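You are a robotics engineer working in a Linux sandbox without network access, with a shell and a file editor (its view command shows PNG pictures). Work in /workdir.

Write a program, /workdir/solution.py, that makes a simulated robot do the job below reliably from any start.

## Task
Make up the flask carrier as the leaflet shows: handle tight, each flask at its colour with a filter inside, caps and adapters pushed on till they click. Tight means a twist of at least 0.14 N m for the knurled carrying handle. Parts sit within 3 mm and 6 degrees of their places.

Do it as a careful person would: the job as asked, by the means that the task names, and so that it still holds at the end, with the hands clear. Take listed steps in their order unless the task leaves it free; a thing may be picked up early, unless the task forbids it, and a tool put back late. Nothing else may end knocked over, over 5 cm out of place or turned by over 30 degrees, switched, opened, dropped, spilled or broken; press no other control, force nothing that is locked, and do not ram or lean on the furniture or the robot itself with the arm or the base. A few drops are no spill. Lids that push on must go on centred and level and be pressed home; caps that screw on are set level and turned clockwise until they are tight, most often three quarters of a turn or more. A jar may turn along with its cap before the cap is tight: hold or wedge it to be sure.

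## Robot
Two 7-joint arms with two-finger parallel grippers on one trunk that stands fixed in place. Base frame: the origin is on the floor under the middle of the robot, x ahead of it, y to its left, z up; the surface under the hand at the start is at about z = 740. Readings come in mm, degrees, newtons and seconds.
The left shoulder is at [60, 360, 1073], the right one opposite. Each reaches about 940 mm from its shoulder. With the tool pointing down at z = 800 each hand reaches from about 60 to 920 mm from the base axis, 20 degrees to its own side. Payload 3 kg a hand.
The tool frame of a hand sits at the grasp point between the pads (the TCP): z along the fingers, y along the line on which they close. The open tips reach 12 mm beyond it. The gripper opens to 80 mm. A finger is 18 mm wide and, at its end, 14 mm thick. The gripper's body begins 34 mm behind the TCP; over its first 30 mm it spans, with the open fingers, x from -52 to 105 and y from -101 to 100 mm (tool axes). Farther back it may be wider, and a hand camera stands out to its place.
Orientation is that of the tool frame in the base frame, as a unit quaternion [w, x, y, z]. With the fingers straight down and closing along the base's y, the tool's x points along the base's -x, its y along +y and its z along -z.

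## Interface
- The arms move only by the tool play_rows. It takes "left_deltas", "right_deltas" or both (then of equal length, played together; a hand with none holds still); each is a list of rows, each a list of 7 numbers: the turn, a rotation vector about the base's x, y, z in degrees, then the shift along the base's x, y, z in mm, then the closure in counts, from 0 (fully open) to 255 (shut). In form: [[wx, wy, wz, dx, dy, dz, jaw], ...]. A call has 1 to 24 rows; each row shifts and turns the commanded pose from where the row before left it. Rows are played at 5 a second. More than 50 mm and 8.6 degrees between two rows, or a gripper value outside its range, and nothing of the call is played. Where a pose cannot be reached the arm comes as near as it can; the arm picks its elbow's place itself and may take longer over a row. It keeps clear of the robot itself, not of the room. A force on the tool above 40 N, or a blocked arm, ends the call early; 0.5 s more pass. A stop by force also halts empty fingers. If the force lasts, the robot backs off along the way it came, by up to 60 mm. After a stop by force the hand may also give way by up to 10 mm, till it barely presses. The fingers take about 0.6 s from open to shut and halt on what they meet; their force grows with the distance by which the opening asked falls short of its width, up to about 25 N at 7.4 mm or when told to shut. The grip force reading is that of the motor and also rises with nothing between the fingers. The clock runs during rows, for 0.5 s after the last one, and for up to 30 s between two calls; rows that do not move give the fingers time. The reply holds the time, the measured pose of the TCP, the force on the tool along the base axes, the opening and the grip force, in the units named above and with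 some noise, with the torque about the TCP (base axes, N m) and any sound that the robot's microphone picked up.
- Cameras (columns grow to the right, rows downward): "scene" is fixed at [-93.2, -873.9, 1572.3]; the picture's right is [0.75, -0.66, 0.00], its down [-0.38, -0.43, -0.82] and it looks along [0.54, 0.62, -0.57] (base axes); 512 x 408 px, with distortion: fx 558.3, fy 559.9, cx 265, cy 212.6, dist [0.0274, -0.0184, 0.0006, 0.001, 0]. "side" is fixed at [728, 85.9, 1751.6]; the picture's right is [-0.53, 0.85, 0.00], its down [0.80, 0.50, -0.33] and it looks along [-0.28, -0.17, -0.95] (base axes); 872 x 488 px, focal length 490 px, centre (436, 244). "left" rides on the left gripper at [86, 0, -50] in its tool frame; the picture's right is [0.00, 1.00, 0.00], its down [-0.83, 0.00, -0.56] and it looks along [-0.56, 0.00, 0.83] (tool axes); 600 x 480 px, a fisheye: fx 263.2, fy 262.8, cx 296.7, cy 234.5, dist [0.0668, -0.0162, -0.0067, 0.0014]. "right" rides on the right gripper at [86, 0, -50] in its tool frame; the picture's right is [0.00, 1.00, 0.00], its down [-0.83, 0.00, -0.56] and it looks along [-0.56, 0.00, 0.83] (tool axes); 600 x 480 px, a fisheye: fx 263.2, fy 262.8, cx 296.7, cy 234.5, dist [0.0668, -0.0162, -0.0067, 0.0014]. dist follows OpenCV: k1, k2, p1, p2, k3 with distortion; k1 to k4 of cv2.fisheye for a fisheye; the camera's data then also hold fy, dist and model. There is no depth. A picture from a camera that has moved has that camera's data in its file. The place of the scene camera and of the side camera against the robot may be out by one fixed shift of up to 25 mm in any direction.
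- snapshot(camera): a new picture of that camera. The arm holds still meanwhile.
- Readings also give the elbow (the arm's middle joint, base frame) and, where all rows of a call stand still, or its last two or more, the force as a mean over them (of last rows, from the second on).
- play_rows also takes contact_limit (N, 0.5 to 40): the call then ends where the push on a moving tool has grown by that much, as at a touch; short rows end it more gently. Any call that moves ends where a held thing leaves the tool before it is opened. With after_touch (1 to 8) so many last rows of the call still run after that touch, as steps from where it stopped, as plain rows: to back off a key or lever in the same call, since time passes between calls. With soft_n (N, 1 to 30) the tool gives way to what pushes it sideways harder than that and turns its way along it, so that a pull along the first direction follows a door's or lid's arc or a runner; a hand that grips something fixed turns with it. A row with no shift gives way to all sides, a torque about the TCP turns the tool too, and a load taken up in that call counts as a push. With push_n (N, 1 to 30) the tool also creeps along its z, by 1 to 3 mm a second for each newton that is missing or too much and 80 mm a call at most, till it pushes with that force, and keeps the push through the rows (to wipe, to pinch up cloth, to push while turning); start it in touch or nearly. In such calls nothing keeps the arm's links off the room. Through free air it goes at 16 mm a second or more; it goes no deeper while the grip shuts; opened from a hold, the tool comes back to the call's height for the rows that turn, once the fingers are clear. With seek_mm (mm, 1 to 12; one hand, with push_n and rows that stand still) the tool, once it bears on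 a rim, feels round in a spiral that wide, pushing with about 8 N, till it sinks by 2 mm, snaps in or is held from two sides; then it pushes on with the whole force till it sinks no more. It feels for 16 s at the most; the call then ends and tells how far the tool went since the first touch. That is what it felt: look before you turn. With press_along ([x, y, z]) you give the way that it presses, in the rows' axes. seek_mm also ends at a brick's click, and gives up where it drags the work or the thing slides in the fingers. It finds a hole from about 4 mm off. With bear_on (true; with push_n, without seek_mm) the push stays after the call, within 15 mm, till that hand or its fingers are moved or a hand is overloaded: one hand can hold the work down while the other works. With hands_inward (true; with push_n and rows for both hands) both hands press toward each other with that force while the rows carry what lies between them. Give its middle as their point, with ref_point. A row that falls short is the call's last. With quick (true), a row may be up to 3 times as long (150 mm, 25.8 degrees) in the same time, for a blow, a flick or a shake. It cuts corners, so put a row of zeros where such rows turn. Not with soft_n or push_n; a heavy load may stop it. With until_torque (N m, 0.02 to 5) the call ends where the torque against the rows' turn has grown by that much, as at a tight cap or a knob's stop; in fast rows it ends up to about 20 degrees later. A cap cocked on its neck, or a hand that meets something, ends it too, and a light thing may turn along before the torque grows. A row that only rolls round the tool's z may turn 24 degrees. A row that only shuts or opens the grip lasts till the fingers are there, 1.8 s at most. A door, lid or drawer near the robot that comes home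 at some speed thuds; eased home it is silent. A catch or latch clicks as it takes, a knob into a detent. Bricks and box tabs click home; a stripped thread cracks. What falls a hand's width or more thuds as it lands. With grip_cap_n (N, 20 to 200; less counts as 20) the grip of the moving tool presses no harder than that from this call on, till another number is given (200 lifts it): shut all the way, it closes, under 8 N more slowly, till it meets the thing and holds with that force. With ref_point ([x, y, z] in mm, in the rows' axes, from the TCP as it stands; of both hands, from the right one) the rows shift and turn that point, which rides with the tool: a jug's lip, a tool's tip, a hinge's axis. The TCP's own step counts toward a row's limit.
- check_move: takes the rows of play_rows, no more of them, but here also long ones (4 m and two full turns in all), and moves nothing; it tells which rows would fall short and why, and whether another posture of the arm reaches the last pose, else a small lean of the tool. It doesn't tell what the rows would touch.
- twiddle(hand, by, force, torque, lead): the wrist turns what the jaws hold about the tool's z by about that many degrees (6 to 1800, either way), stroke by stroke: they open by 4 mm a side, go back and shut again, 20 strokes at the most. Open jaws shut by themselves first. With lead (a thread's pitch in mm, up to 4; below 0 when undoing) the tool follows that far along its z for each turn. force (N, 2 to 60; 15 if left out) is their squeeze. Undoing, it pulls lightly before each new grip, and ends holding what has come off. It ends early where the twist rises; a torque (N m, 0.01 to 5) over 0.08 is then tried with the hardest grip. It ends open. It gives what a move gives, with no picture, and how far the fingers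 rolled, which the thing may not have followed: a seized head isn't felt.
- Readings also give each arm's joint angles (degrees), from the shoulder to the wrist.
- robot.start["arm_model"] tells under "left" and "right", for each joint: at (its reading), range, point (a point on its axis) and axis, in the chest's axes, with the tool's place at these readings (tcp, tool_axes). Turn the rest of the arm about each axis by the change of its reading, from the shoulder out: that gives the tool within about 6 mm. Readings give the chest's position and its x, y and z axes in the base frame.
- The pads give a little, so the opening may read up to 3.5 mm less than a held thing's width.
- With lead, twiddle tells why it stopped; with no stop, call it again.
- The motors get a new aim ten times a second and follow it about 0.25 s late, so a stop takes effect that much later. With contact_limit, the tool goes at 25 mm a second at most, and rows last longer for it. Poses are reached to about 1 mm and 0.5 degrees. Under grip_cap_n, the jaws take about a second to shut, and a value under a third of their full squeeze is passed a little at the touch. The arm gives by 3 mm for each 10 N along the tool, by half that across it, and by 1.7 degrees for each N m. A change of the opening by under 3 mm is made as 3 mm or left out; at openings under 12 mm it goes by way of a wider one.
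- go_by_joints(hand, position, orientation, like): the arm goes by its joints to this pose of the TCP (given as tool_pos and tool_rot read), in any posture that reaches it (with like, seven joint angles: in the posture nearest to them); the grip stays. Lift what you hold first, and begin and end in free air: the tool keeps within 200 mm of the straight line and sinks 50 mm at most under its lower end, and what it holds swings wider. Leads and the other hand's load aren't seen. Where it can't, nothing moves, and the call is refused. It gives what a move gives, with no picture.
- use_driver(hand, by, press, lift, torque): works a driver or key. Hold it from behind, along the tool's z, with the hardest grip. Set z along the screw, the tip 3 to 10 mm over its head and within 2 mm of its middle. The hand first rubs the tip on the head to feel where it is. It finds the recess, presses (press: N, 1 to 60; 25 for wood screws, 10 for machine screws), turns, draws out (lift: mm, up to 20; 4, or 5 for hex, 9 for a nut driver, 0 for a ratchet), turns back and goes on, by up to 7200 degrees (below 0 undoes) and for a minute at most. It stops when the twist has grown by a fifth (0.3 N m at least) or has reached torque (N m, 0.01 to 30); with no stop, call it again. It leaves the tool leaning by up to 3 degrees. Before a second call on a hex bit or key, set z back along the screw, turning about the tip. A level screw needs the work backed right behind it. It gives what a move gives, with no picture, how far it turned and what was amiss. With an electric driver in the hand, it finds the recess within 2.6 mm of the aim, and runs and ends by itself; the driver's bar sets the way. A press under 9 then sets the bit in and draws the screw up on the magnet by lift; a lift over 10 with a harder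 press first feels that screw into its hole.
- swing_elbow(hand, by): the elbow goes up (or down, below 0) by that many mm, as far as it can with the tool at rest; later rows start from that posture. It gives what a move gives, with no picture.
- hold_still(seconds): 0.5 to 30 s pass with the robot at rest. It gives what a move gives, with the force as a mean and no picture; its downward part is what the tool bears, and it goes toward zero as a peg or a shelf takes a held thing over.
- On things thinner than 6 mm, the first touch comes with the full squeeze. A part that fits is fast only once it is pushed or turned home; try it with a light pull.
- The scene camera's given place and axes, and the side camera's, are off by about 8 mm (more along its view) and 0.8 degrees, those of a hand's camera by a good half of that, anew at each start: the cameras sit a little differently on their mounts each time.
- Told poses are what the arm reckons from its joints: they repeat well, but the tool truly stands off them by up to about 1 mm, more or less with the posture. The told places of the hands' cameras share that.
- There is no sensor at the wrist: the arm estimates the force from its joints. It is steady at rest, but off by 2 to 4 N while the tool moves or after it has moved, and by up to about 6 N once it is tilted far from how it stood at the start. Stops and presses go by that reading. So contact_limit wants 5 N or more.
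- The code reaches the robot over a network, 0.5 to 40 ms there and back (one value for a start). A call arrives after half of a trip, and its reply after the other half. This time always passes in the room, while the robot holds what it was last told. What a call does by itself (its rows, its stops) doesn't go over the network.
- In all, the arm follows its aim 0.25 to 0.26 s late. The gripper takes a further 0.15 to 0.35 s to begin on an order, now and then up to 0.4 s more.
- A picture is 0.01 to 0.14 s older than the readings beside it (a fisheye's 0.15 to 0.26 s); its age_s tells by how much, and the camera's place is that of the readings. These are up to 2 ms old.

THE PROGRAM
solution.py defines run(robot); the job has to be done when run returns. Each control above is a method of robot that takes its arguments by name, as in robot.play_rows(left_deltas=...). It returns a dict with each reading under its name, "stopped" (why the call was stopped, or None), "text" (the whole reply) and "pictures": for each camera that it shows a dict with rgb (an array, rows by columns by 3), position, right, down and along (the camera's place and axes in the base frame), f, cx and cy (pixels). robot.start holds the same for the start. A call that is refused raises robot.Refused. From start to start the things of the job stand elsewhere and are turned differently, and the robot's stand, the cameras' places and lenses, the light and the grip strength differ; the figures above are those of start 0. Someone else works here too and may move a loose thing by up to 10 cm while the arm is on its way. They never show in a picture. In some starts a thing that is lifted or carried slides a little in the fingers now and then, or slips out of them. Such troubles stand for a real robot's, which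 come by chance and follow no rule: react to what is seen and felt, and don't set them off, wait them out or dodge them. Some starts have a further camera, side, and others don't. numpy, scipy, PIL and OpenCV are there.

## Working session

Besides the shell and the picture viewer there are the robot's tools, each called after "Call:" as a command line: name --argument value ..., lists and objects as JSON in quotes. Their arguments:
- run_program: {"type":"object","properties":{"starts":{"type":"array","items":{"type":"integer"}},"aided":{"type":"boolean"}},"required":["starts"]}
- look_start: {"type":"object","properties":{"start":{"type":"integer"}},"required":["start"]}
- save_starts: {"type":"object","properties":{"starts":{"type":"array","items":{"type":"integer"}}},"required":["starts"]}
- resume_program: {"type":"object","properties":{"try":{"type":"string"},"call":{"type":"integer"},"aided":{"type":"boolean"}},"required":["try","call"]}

Start 0 reads:
time: 0.0
left_tool_pos: [499.3, 211.0, 1099.4]
left_tool_rot: [0.0, -0.001, 1.0, 0.0]
left_wrist_force: [0.0, 0.0, 0.0]
left_torque: [0.0, 0.0, 0.0]
left_gripper_width: 80.0
left_finger_force: 0.0
left_joint angles: [9.9, -15.8, 8.3, 131.5, 2.5, 64.2, 16.8]
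left_elbow: [51.1, 350.1, 1398.9]
right_tool_pos: [613.5, -310.0, 1022.4]
right_tool_rot: [0.0, -0.001, 1.0, 0.0]
right_wrist_force: [0.0, 0.0, 0.0]
right_torque: [0.0, 0.0, 0.0]
right_gripper_width: 80.0
right_finger_force: 0.1
right_joint angles: [5.5, 4.3, -0.4, 120.7, 0.0, 55.0, 5.1]
right_elbow: [164.9, -350.0, 1382.0]
chest position: [0.1, 0.2, 1073.1]
chest axes: [[1.0, 0.0004, 0.0], [-0.0004, 1.0, 0.0], [0.0, 0.0, 1.0]]
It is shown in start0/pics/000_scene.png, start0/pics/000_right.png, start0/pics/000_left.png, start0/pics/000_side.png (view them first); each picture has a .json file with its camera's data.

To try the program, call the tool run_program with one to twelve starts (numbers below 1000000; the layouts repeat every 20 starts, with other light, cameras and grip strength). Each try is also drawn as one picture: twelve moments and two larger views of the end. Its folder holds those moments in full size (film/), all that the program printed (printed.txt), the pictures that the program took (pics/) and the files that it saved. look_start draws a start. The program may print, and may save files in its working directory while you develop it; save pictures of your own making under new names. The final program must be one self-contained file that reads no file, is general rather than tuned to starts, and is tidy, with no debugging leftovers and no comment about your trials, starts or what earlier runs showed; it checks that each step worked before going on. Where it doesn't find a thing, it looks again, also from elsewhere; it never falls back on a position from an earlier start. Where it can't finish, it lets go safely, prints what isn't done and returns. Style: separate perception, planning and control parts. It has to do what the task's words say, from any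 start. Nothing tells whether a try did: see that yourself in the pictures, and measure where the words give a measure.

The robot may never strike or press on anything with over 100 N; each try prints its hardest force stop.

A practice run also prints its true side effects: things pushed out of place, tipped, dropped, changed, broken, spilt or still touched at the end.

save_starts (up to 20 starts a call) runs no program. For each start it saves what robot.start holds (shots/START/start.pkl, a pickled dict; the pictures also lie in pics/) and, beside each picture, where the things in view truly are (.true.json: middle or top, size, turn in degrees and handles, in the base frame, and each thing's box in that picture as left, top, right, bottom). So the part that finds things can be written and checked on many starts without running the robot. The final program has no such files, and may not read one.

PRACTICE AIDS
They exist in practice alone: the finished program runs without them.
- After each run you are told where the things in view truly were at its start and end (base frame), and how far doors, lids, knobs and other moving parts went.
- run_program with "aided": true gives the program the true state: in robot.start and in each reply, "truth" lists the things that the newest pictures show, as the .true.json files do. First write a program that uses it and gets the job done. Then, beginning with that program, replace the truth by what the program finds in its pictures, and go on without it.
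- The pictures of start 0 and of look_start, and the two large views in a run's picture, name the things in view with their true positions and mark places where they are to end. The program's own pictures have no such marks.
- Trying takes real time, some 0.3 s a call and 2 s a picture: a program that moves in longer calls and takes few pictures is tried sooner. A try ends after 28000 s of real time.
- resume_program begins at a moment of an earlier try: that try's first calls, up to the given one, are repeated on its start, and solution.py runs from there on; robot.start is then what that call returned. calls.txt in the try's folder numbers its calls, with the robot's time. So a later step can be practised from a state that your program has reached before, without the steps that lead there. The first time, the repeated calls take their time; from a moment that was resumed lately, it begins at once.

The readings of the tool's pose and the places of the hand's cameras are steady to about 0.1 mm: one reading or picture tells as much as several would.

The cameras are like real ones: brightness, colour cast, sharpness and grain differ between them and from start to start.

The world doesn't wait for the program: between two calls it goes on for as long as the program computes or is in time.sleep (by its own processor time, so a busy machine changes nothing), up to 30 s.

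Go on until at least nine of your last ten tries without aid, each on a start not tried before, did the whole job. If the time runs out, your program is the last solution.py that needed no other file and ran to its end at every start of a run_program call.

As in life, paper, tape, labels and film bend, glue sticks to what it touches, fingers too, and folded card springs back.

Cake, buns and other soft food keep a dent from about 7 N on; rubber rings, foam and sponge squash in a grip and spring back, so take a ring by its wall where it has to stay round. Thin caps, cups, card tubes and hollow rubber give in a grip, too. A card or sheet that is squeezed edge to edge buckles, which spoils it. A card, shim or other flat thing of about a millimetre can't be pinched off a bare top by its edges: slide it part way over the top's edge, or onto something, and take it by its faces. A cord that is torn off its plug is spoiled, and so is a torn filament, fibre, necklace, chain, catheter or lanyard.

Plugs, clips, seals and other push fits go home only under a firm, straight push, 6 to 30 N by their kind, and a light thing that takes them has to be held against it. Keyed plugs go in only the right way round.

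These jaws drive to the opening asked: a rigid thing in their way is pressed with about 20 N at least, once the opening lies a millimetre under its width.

```bash
cd /workdir; ls -laR . | head -50; cat start0/pics/*.json; nproc; free -g; python3 -c "import sys,cv2,numpy,scipy;print(sys.version,cv2.__version__,numpy.__version__,scipy.__version__)"; pip list 2>/dev/null
```

```text
.:
total 16
drwxr-xr-x  4 agent agent 4096 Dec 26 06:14 .
drwxr-xr-x 22 root  root  4096 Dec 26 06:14 ..
drwxr-xr-x  2 agent agent 4096 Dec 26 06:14 pics
drwxr-xr-x  3 agent agent 4096 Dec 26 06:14 start0

./pics:
total 8
drwxr-xr-x 2 agent agent 4096 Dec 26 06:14 .
drwxr-xr-x 4 agent agent 4096 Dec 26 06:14 ..

./start0:
total 12
drwxr-xr-x 3 agent agent 4096 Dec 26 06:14 .
drwxr-xr-x 4 agent agent 4096 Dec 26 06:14 ..
drwxr-xr-x 2 agent agent 4096 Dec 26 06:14 pics

./start0/pics:
total 1748
drwxr-xr-x 2 agent agent   4096 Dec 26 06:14 .
drwxr-xr-x 3 agent agent   4096 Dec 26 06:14 ..
-rw-r--r-- 1 agent agent    269 Jan  1  1970 000_left.json
-rw-r--r-- 1 agent agent 383348 Jan  1  1970 000_left.png
-rw-r--r-- 1 agent agent    271 Jan  1  1970 000_right.json
-rw-r--r-- 1 agent agent 416564 Jan  1  1970 000_right.png
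-rw-r--r-- 1 agent agent    274 Jan  1  1970 000_scene.json
-rw-r--r-- 1 agent agent 310480 Jan  1  1970 000_scene.png
-rw-r--r-- 1 agent agent    195 Jan  1  1970 000_side.json
-rw-r--r-- 1 agent agent 648126 Jan  1  1970 000_side.png
{"position": [412.3, 210.9, 1149.8], "right": [-0.0008, 1.0, 0.0006], "down": [0.8272, 0.0003, 0.5619], "along": [0.5619, 0.001, -0.8272], "f": 263.2, "cx": 296.7, "cy": 234.5, "fy": 262.8, "dist": [0.0668, -0.0162, -0.0067, 0.0014], "model": "fisheye", "age_s": 0.194}{"position": [527.1, -310.4, 1073.1], "right": [-0.0005, 1.0, 0.0006], "down": [0.8272, 0.0002, 0.5619], "along": [0.5619, 0.0007, -0.8272], "f": 263.2, "cx": 296.7, "cy": 234.5, "fy": 262.8, "dist": [0.0668, -0.0162, -0.0067, 0.0014], "model": "fisheye", "age_s": 0.162}{"position": [-93.2, -873.9, 1572.3], "right": [0.7529, -0.6582, 0.0], "down": [-0.3774, -0.4317, -0.8193], "along": [0.5392, 0.6168, -0.5734], "f": 558.3, "cx": 265.0, "cy": 212.6, "fy": 559.9, "dist": [0.0274, -0.0184, 0.0006, 0.001, 0], "model": "radial", "age_s": 0.062}{"position": [728.0, 85.9, 1751.6], "right": [-0.5306, 0.8476, 0.0], "down": [0.8011, 0.5015, -0.3266], "along": [-0.2769, -0.1733, -0.9452], "f": 490.0, "cx": 436.0, "cy": 244.0, "age_s": 0.098}2
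               total        used        free      shared  buff/cache   available
Mem:               3           0           3           0           0           3
Swap:              0           0           0
3.13.15 (main, Aug  5 2026, 12:25:43) [GCC 15.3.0] 4.12.0 2.3.5 1.16.1
```

View /workdir/start0/pics/000_scene.png

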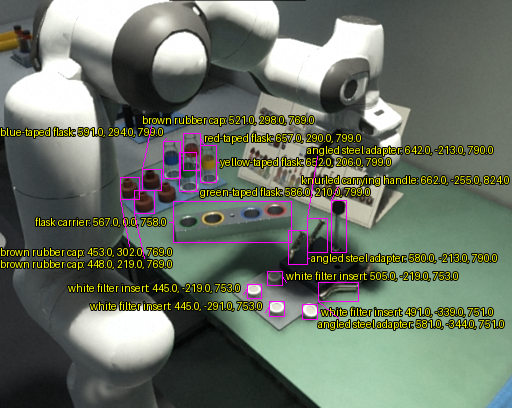

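View /workdir/start0/pics/000_side.png

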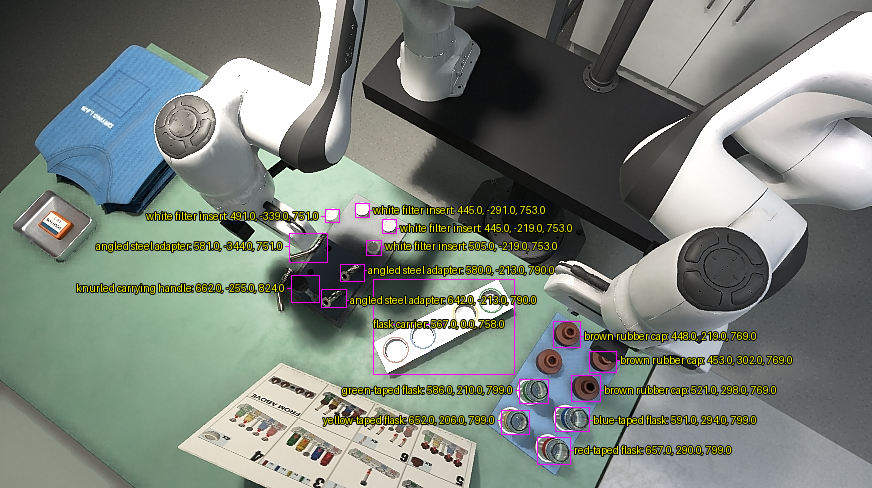

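View /workdir/start0/pics/000_left.png

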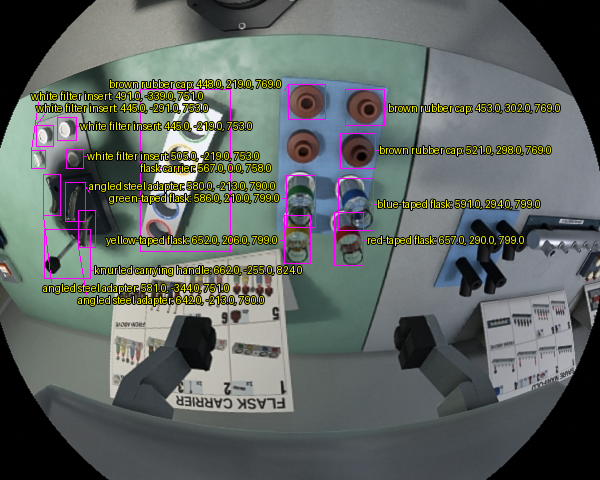

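View /workdir/start0/pics/000_right.png

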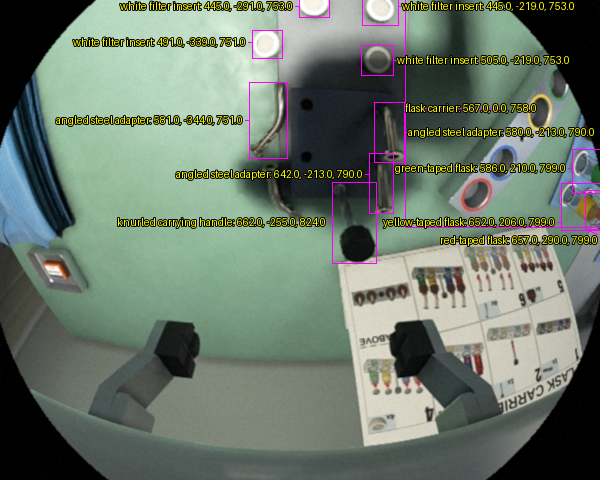

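Call:
save_starts --starts '[0,1,2,3,4,5,6,7,8,9,10,11,12,13,14,15,16,17,18,19]'

```text
shots/0: start.pkl, pics/000_scene.true.json, pics/000_right.true.json, pics/000_left.true.json, pics/000_side.true.json
shots/1: start.pkl, pics/000_scene.true.json, pics/000_right.true.json, pics/000_left.true.json, pics/000_side.true.json
shots/2: start.pkl, pics/000_scene.true.json, pics/000_right.true.json, pics/000_left.true.json, pics/000_side.true.json
shots/3: start.pkl, pics/000_scene.true.json, pics/000_right.true.json, pics/000_left.true.json, pics/000_side.true.json
shots/4: start.pkl, pics/000_scene.true.json, pics/000_right.true.json, pics/000_left.true.json, pics/000_side.true.json
shots/5: start.pkl, pics/000_scene.true.json, pics/000_right.true.json, pics/000_left.true.json, pics/000_side.true.json
shots/6: start.pkl, pics/000_scene.true.json, pics/000_right.true.json, pics/000_left.true.json, pics/000_side.true.json
shots/7: start.pkl, pics/000_scene.true.json, pics/000_right.true.json, pics/000_left.true.json, pics/000_side.true.json
shots/8: start.pkl, pics/000_scene.true.json, pics/000_right.true.json, pics/000_left.true.json, pics/000_side.true.json
shots/9: start.pkl, pics/000_scene.true.json, pics/000_right.true.json, pics/000_left.true.json, pics/000_side.true.json
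shots/10: start.pkl, pics/000_scene.true.json, pics/000_right.true.json, pics/000_left.true.json, pics/000_side.true.json
shots/11: start.pkl, pics/000_scene.true.json, pics/000_right.true.json, pics/000_left.true.json, pics/000_side.true.json
shots/12: start.pkl, pics/000_scene.true.json, pics/000_right.true.json, pics/000_left.true.json, pics/000_side.true.json
shots/13: start.pkl, pics/000_scene.true.json, pics/000_right.true.json, pics/000_left.true.json, pics/000_side.true.json
shots/14: start.pkl, pics/000_scene.true.json, pics/000_right.true.json, pics/000_left.true.json, pics/000_side.true.json
shots/15: start.pkl, pics/000_scene.true.json, pics/000_right.true.json, pics/000_left.true.json, pics/000_side.true.json
shots/16: start.pkl, pics/000_scene.true.json, pics/000_right.true.json, pics/000_left.true.json, pics/000_side.true.json
shots/17: start.pkl, pics/000_scene.true.json, pics/000_right.true.json, pics/000_left.true.json, pics/000_side.true.json
shots/18: start.pkl, pics/000_scene.true.json, pics/000_right.true.json, pics/000_left.true.json, pics/000_side.true.json
shots/19: start.pkl, pics/000_scene.true.json, pics/000_right.true.json, pics/000_left.true.json, pics/000_side.true.json
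```

```bash
cd /workdir; ls -R shots/0; cat shots/0/pics/*.true.json; python3 -c "
import pickle
d=pickle.load(open('shots/0/start.pkl','rb'))
for k,v in d.items():
    if k=='pictures':
        for c,p in v.items(): print(c,{a:(b if a!='rgb' else b.shape) for a,b in p.items()})
    else: print(k,repr(v))
"
```

```text
shots/0:
pics
start.pkl

shots/0/pics:
000_left.json
000_left.png
000_left.true.json
000_right.json
000_right.png
000_right.true.json
000_scene.json
000_scene.png
000_scene.true.json
000_side.json
000_side.png
000_side.true.json
{"time_s": 0.0, "things": [{"name": "flask carrier", "centre": [567.0, 0.0, 758.0], "size": [284.0, 66.0, 36.0], "yaw": 150.0, "tilt": 0, "foot_top_z": [740.0, 776.0], "box": [140, 89, 230, 251]}, {"name": "red-taped flask", "centre": [657.0, 290.0, 799.0], "size": [40.0, 40.0, 106.0], "yaw": -93.0, "tilt": 0, "foot_top_z": [746.0, 852.0], "box": [334, 212, 363, 265]}, {"name": "white filter insert", "centre": [445.0, -219.0, 753.0], "size": [30.0, 30.0, 15.0], "yaw": -90.0, "tilt": 0, "foot_top_z": [746.0, 761.0], "box": [57, 117, 76, 140]}, {"name": "blue-taped flask", "centre": [591.0, 294.0, 799.0], "size": [40.0, 40.0, 106.0], "yaw": -93.0, "tilt": 0, "foot_top_z": [746.0, 852.0], "box": [338, 178, 373, 230]}, {"name": "white filter insert", "centre": [445.0, -291.0, 753.0], "size": [30.0, 30.0, 15.0], "yaw": -90.0, "tilt": 0, "foot_top_z": [746.0, 761.0], "box": [36, 125, 53, 146]}, {"name": "yellow-taped flask", "centre": [652.0, 206.0, 799.0], "size": [40.0, 40.0, 106.0], "yaw": -93.0, "tilt": 0, "foot_top_z": [746.0, 852.0], "box": [284, 215, 310, 263]}, {"name": "white filter insert", "centre": [505.0, -219.0, 753.0], "size": [30.0, 30.0, 15.0], "yaw": -90.0, "tilt": 0, "foot_top_z": [746.0, 761.0], "box": [66, 149, 83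, 168]}, {"name": "green-taped flask", "centre": [586.0, 210.0, 799.0], "size": [40.0, 40.0, 106.0], "yaw": -93.0, "tilt": 0, "foot_top_z": [746.0, 852.0], "box": [286, 175, 315, 227]}, {"name": "white filter insert", "centre": [491.0, -339.0, 751.0], "size": [30.0, 30.0, 15.0], "yaw": 56.0, "tilt": 19, "foot_top_z": [737.0, 765.0], "box": [31, 150, 45, 168]}, {"name": "knurled carrying handle", "centre": [662.0, -255.0, 824.0], "size": [30.0, 30.0, 144.0], "yaw": -90.0, "tilt": 0, "foot_top_z": [752.0, 896.0], "box": [44, 229, 90, 278]}, {"name": "brown rubber cap", "centre": [453.0, 302.0, 769.0], "size": [48.0, 48.0, 46.0], "yaw": -93.0, "tilt": 0, "foot_top_z": [746.0, 792.0], "box": [345, 89, 384, 125]}, {"name": "angled steel adapter", "centre": [580.0, -213.0, 790.0], "size": [21.0, 48.0, 89.0], "yaw": -90.0, "tilt": 4, "foot_top_z": [744.0, 836.0], "box": [65, 182, 85, 221]}, {"name": "brown rubber cap", "centre": [448.0, 219.0, 769.0], "size": [48.0, 48.0, 46.0], "yaw": -93.0, "tilt": 0, "foot_top_z": [746.0, 792.0], "box": [288, 84, 325, 119]}, {"name": "angled steel adapter", "centre": [581.0, -344.0, 751.0], "size": [21.0, 48.0, 89.0], "yaw": -93.0, "tilt": 90, "foot_top_z": [739.0, 764.0], "box": [43, 174, 60, 215]}, {"name": "brown rubber cap", "centre": [521.0, 298.0, 769.0], "size": [48.0, 48.0, 46.0], "yaw": -93.0, "tilt": 0, "foot_top_z": [746.0, 792.0], "box": [340, 133, 375, 168]}, {"name": "angled steel adapter", "centre": [642.0, -213.0, 790.0], "size": [21.0, 48.0, 89.0], "yaw": -90.0, "tilt": 4, "foot_top_z": [744.0, 836.0], "box": [78, 210, 95, 247]}]}{"time_s": 0.0, "things": [{"name": "flask carrier", "centre": [567.0, 0.0, 758.0], "size": [284.0, 66.0, 36.0], "yaw": 150.0, "tilt": 0, "foot_top_z": [740.0, 776.0], "box": [405, -6, 600, 227]}, {"name":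 "red-taped flask", "centre": [657.0, 290.0, 799.0], "size": [40.0, 40.0, 106.0], "yaw": -93.0, "tilt": 0, "foot_top_z": [746.0, 852.0], "box": [585, 190, 610, 229]}, {"name": "white filter insert", "centre": [445.0, -219.0, 753.0], "size": [30.0, 30.0, 15.0], "yaw": -90.0, "tilt": 0, "foot_top_z": [746.0, 761.0], "box": [362, -7, 398, 25]}, {"name": "blue-taped flask", "centre": [591.0, 294.0, 799.0], "size": [40.0, 40.0, 106.0], "yaw": -93.0, "tilt": 0, "foot_top_z": [746.0, 852.0]}, {"name": "white filter insert", "centre": [445.0, -291.0, 753.0], "size": [30.0, 30.0, 15.0], "yaw": -90.0, "tilt": 0, "foot_top_z": [746.0, 761.0], "box": [299, -11, 329, 17]}, {"name": "yellow-taped flask", "centre": [652.0, 206.0, 799.0], "size": [40.0, 40.0, 106.0], "yaw": -93.0, "tilt": 0, "foot_top_z": [746.0, 852.0], "box": [561, 183, 609, 230]}, {"name": "white filter insert", "centre": [505.0, -219.0, 753.0], "size": [30.0, 30.0, 15.0], "yaw": -90.0, "tilt": 0, "foot_top_z": [746.0, 761.0], "box": [361, 45, 393, 75]}, {"name": "green-taped flask", "centre": [586.0, 210.0, 799.0], "size": [40.0, 40.0, 106.0], "yaw": -93.0, "tilt": 0, "foot_top_z": [746.0, 852.0], "box": [572, 149, 608, 193]}, {"name": "white filter insert", "centre": [491.0, -339.0, 751.0], "size": [30.0, 30.0, 15.0], "yaw": 56.0, "tilt": 19, "foot_top_z": [737.0, 765.0], "box": [252, 30, 282, 58]}, {"name": "knurled carrying handle", "centre": [662.0, -255.0, 824.0], "size": [30.0, 30.0, 144.0], "yaw": -90.0, "tilt": 0, "foot_top_z": [752.0, 896.0], "box": [332, 182, 376, 263]}, {"name": "brown rubber cap", "centre": [453.0, 302.0, 769.0], "size": [48.0, 48.0, 46.0], "yaw": -93.0, "tilt": 0, "foot_top_z": [746.0, 792.0]}, {"name": "angled steel adapter", "centre": [580.0, -213.0, 790.0], "size": [21.0, 48.0, 89.0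], "yaw": -90.0, "tilt": 4, "foot_top_z": [744.0, 836.0], "box": [374, 102, 404, 162]}, {"name": "brown rubber cap", "centre": [448.0, 219.0, 769.0], "size": [48.0, 48.0, 46.0], "yaw": -93.0, "tilt": 0, "foot_top_z": [746.0, 792.0]}, {"name": "angled steel adapter", "centre": [581.0, -344.0, 751.0], "size": [21.0, 48.0, 89.0], "yaw": -93.0, "tilt": 90, "foot_top_z": [739.0, 764.0], "box": [249, 82, 287, 158]}, {"name": "brown rubber cap", "centre": [521.0, 298.0, 769.0], "size": [48.0, 48.0, 46.0], "yaw": -93.0, "tilt": 0, "foot_top_z": [746.0, 792.0]}, {"name": "angled steel adapter", "centre": [642.0, -213.0, 790.0], "size": [21.0, 48.0, 89.0], "yaw": -90.0, "tilt": 4, "foot_top_z": [744.0, 836.0], "box": [369, 153, 393, 213]}]}{"time_s": 0.0, "things": [{"name": "flask carrier", "centre": [567.0, 0.0, 758.0], "size": [284.0, 66.0, 36.0], "yaw": 150.0, "tilt": 0, "foot_top_z": [740.0, 776.0], "box": [173, 201, 291, 242]}, {"name": "red-taped flask", "centre": [657.0, 290.0, 799.0], "size": [40.0, 40.0, 106.0], "yaw": -93.0, "tilt": 0, "foot_top_z": [746.0, 852.0], "box": [183, 133, 200, 170]}, {"name": "white filter insert", "centre": [445.0, -219.0, 753.0], "size": [30.0, 30.0, 15.0], "yaw": -90.0, "tilt": 0, "foot_top_z": [746.0, 761.0], "box": [247, 284, 261, 298]}, {"name": "blue-taped flask", "centre": [591.0, 294.0, 799.0], "size": [40.0, 40.0, 106.0], "yaw": -93.0, "tilt": 0, "foot_top_z": [746.0, 852.0], "box": [163, 141, 180, 178]}, {"name": "white filter insert", "centre": [445.0, -291.0, 753.0], "size": [30.0, 30.0, 15.0], "yaw": -90.0, "tilt": 0, "foot_top_z": [746.0, 761.0], "box": [269, 301, 284, 316]}, {"name": "yellow-taped flask", "centre": [652.0, 206.0, 799.0], "size": [40.0, 40.0, 106.0], "yaw": -93.0, "tilt": 0, "foot_top_z": [746.0, 852.0], "box":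 [200, 145, 216, 182]}, {"name": "white filter insert", "centre": [505.0, -219.0, 753.0], "size": [30.0, 30.0, 15.0], "yaw": -90.0, "tilt": 0, "foot_top_z": [746.0, 761.0], "box": [267, 271, 282, 285]}, {"name": "green-taped flask", "centre": [586.0, 210.0, 799.0], "size": [40.0, 40.0, 106.0], "yaw": -93.0, "tilt": 0, "foot_top_z": [746.0, 852.0], "box": [179, 152, 196, 191]}, {"name": "white filter insert", "centre": [491.0, -339.0, 751.0], "size": [30.0, 30.0, 15.0], "yaw": 56.0, "tilt": 19, "foot_top_z": [737.0, 765.0], "box": [302, 304, 317, 319]}, {"name": "knurled carrying handle", "centre": [662.0, -255.0, 824.0], "size": [30.0, 30.0, 144.0], "yaw": -90.0, "tilt": 0, "foot_top_z": [752.0, 896.0], "box": [331, 200, 346, 252]}, {"name": "brown rubber cap", "centre": [453.0, 302.0, 769.0], "size": [48.0, 48.0, 46.0], "yaw": -93.0, "tilt": 0, "foot_top_z": [746.0, 792.0], "box": [120, 177, 139, 199]}, {"name": "angled steel adapter", "centre": [580.0, -213.0, 790.0], "size": [21.0, 48.0, 89.0], "yaw": -90.0, "tilt": 4, "foot_top_z": [744.0, 836.0], "box": [288, 230, 307, 264]}, {"name": "brown rubber cap", "centre": [448.0, 219.0, 769.0], "size": [48.0, 48.0, 46.0], "yaw": -93.0, "tilt": 0, "foot_top_z": [746.0, 792.0], "box": [134, 190, 154, 213]}, {"name": "angled steel adapter", "centre": [581.0, -344.0, 751.0], "size": [21.0, 48.0, 89.0], "yaw": -93.0, "tilt": 90, "foot_top_z": [739.0, 764.0], "box": [318, 282, 358, 301]}, {"name": "brown rubber cap", "centre": [521.0, 298.0, 769.0], "size": [48.0, 48.0, 46.0], "yaw": -93.0, "tilt": 0, "foot_top_z": [746.0, 792.0], "box": [142, 169, 161, 190]}, {"name": "angled steel adapter", "centre": [642.0, -213.0, 790.0], "size": [21.0, 48.0, 89.0], "yaw": -90.0, "tilt": 4, "foot_top_z": [744.0, 836.0], "box": [307, 218, 327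, 252]}]}{"time_s": 0.0, "things": [{"name": "flask carrier", "centre": [567.0, 0.0, 758.0], "size": [284.0, 66.0, 36.0], "yaw": 150.0, "tilt": 0, "foot_top_z": [740.0, 776.0], "box": [373, 279, 514, 374]}, {"name": "red-taped flask", "centre": [657.0, 290.0, 799.0], "size": [40.0, 40.0, 106.0], "yaw": -93.0, "tilt": 0, "foot_top_z": [746.0, 852.0], "box": [537, 437, 570, 464]}, {"name": "white filter insert", "centre": [445.0, -219.0, 753.0], "size": [30.0, 30.0, 15.0], "yaw": -90.0, "tilt": 0, "foot_top_z": [746.0, 761.0], "box": [382, 219, 396, 233]}, {"name": "blue-taped flask", "centre": [591.0, 294.0, 799.0], "size": [40.0, 40.0, 106.0], "yaw": -93.0, "tilt": 0, "foot_top_z": [746.0, 852.0], "box": [555, 407, 589, 431]}, {"name": "white filter insert", "centre": [445.0, -291.0, 753.0], "size": [30.0, 30.0, 15.0], "yaw": -90.0, "tilt": 0, "foot_top_z": [746.0, 761.0], "box": [355, 203, 369, 217]}, {"name": "yellow-taped flask", "centre": [652.0, 206.0, 799.0], "size": [40.0, 40.0, 106.0], "yaw": -93.0, "tilt": 0, "foot_top_z": [746.0, 852.0], "box": [501, 410, 529, 434]}, {"name": "white filter insert", "centre": [505.0, -219.0, 753.0], "size": [30.0, 30.0, 15.0], "yaw": -90.0, "tilt": 0, "foot_top_z": [746.0, 761.0], "box": [366, 240, 381, 255]}, {"name": "green-taped flask", "centre": [586.0, 210.0, 799.0], "size": [40.0, 40.0, 106.0], "yaw": -93.0, "tilt": 0, "foot_top_z": [746.0, 852.0], "box": [519, 379, 548, 403]}, {"name": "white filter insert", "centre": [491.0, -339.0, 751.0], "size": [30.0, 30.0, 15.0], "yaw": 56.0, "tilt": 19, "foot_top_z": [737.0, 765.0], "box": [325, 209, 339, 222]}, {"name": "knurled carrying handle", "centre": [662.0, -255.0, 824.0], "size": [30.0, 30.0, 144.0], "yaw": -90.0, "tilt": 0, "foot_top_z": [752.0, 896.0], "box": [291, 275,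 319, 302]}, {"name": "brown rubber cap", "centre": [453.0, 302.0, 769.0], "size": [48.0, 48.0, 46.0], "yaw": -93.0, "tilt": 0, "foot_top_z": [746.0, 792.0], "box": [589, 351, 616, 372]}, {"name": "angled steel adapter", "centre": [580.0, -213.0, 790.0], "size": [21.0, 48.0, 89.0], "yaw": -90.0, "tilt": 4, "foot_top_z": [744.0, 836.0], "box": [340, 264, 364, 281]}, {"name": "brown rubber cap", "centre": [448.0, 219.0, 769.0], "size": [48.0, 48.0, 46.0], "yaw": -93.0, "tilt": 0, "foot_top_z": [746.0, 792.0], "box": [553, 321, 580, 347]}, {"name": "angled steel adapter", "centre": [581.0, -344.0, 751.0], "size": [21.0, 48.0, 89.0], "yaw": -93.0, "tilt": 90, "foot_top_z": [739.0, 764.0], "box": [289, 233, 327, 262]}, {"name": "brown rubber cap", "centre": [521.0, 298.0, 769.0], "size": [48.0, 48.0, 46.0], "yaw": -93.0, "tilt": 0, "foot_top_z": [746.0, 792.0], "box": [571, 375, 600, 401]}, {"name": "angled steel adapter", "centre": [642.0, -213.0, 790.0], "size": [21.0, 48.0, 89.0], "yaw": -90.0, "tilt": 4, "foot_top_z": [744.0, 836.0], "box": [321, 289, 346, 307]}]}stopped None
text 'time: 0.0\nleft_tool_pos: [499.3, 211.0, 1099.4]\nleft_tool_rot: [0.0, -0.001, 1.0, 0.0]\nleft_wrist_force: [0.0, 0.0, 0.0]\nleft_torque: [0.0, 0.0, 0.0]\nleft_gripper_width: 80.0\nleft_finger_force: 0.0\nleft_joint angles: [9.9, -15.8, 8.3, 131.5, 2.5, 64.2, 16.8]\nleft_elbow: [51.1, 350.1, 1398.9]\nright_tool_pos: [613.5, -310.0, 1022.4]\nright_tool_rot: [0.0, -0.001, 1.0, 0.0]\nright_wrist_force: [0.0, 0.0, 0.0]\nright_torque: [0.0, 0.0, 0.0]\nright_gripper_width: 80.0\nright_finger_force: 0.1\nright_joint angles: [5.5, 4.3, -0.4, 120.7, 0.0, 55.0, 5.1]\nright_elbow: [164.9, -350.0, 1382.0]\nchest position: [0.1, 0.2, 1073.1]\nchest axes: [[1.0, 0.0004, 0.0], [-0.0004, 1.0, 0.0], [0.0, 0.0,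 1.0]]'
time 0.0
left_tool_pos [499.3, 211.0, 1099.4]
left_tool_rot [0.0, -0.001, 1.0, 0.0]
left_wrist_force [0.0, 0.0, 0.0]
left_torque [0.0, 0.0, 0.0]
left_gripper_width 80.0
left_finger_force 0.0
left_joint angles [9.9, -15.8, 8.3, 131.5, 2.5, 64.2, 16.8]
left_elbow [51.1, 350.1, 1398.9]
right_tool_pos [613.5, -310.0, 1022.4]
right_tool_rot [0.0, -0.001, 1.0, 0.0]
right_wrist_force [0.0, 0.0, 0.0]
right_torque [0.0, 0.0, 0.0]
right_gripper_width 80.0
right_finger_force 0.1
right_joint angles [5.5, 4.3, -0.4, 120.7, 0.0, 55.0, 5.1]
right_elbow [164.9, -350.0, 1382.0]
chest position [0.1, 0.2, 1073.1]
chest axes [[1.0, 0.0004, 0.0], [-0.0004, 1.0, 0.0], [0.0, 0.0, 1.0]]
scene {'position': array([ -93.2, -873.9, 1572.3]), 'right': array([ 0.7529, -0.6582,  0.    ]), 'down': array([-0.3774, -0.4317, -0.8193]), 'along': array([ 0.5392,  0.6168, -0.5734]), 'f': 558.3, 'cx': 265.0, 'cy': 212.6, 'fy': 559.9, 'dist': array([ 0.0274, -0.0184,  0.0006,  0.001 ,  0.    ]), 'model': 'radial', 'age_s': 0.062, 'rgb': (408, 512, 3)}
right {'position': array([ 527.1, -310.4, 1073.1]), 'right': array([-5.e-04,  1.e+00,  6.e-04]), 'down': array([8.272e-01, 2.000e-04, 5.619e-01]), 'along': array([ 5.619e-01,  7.000e-04, -8.272e-01]), 'f': 263.2, 'cx': 296.7, 'cy': 234.5, 'fy': 262.8, 'dist': array([ 0.0668, -0.0162, -0.0067,  0.0014]), 'model': 'fisheye', 'age_s': 0.162, 'rgb': (480, 600, 3)}
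left {'position': array([ 412.3,  210.9, 1149.8]), 'right': array([-8.e-04,  1.e+00,  6.e-04]), 'down': array([8.272e-01, 3.000e-04, 5.619e-01]), 'along': array([ 0.5619,  0.001 , -0.8272]), 'f': 263.2, 'cx': 296.7, 'cy': 234.5, 'fy': 262.8, 'dist': array([ 0.0668, -0.0162, -0.0067,  0.0014]), 'model': 'fisheye', 'age_s': 0.194, 'rgb': (480, 600, 3)}
side {'position': array([ 728. ,   85.9, 1751.6]), 'right': array([-0.5306,  0.8476,  0.    ]), 'down': array([ 0.8011,  0.5015, -0.3266]), 'along': array([-0.2769, -0.1733, -0.9452]), 'f': 490.0, 'cx': 436.0, 'cy': 244.0, 'age_s': 0.098, 'rgb': (488, 872, 3)}
arm_model {'left': {'at': [9.88, -15.78, 8.26, 131.45, 2.49, 64.2, 16.81], 'range': [[-164.0, 164.0], [-99.0, 99.0], [-164.0, 164.0], [6.0, 174.0], [-164.0, 164.0], [-33.0, 179.0], [-209.0, 119.0]], 'point': [[60.0, 360.0, 0.0], [60.0, 360.0, 0.0], [-24.7, 374.8, 304.1], [50.7, 349.6, 326.3], [415.1, 236.2, 233.3], [415.1, 236.2, 233.3], [499.3, 210.8, 126.3]], 'axis': [[0.0, 0.0, -1.0], [0.1716, 0.9852, 0.0], [0.2679, -0.0467, -0.9623], [0.3061, 0.9512, 0.0391], [-0.8621, 0.2595, 0.4353], [0.2882, 0.9576, -0.0001], [0.0001, 0.0001, 1.0]], 'slides': [False, False, False, False, False, False, False], 'tcp': [499.3, 210.8, 26.3], 'tool_axes': [[-1.0, -0.001, 0.0001], [-0.001, 1.0, -0.0001], [-0.0001, -0.0001, -1.0]]}, 'right': {'at': [5.55, 4.26, -0.43, 120.74, 0.02, 55.01, 5.08], 'range': [[-164.0, 164.0], [-99.0, 99.0], [-164.0, 164.0], [6.0, 174.0], [-164.0, 164.0], [-33.0, 179.0], [-209.0, 119.0]], 'point': [[60.0, -360.0, 0.0], [60.0, -360.0, 0.0], [83.3, -357.7, 315.1], [165.3, -350.4, 309.0], [525.7, -318.2, 156.4], [525.7, -318.2, 156.4], [613.4, -310.4, 49.4]], 'axis': [[0.0, 0.0, 1.0], [-0.0967, 0.9953, 0.0], [0.0739, 0.0072, 0.9972], [-0.0893, 0.996, -0.0006],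 [0.816, 0.0728, -0.5735], [-0.0891, 0.996, -0.0002], [0.0, -0.0002, -1.0]], 'slides': [False, False, False, False, False, False, False], 'tcp': [613.4, -310.4, -50.6], 'tool_axes': [[-1.0, -0.0005, 0.0], [-0.0005, 1.0, -0.0002], [0.0, -0.0002, -1.0]]}}
```

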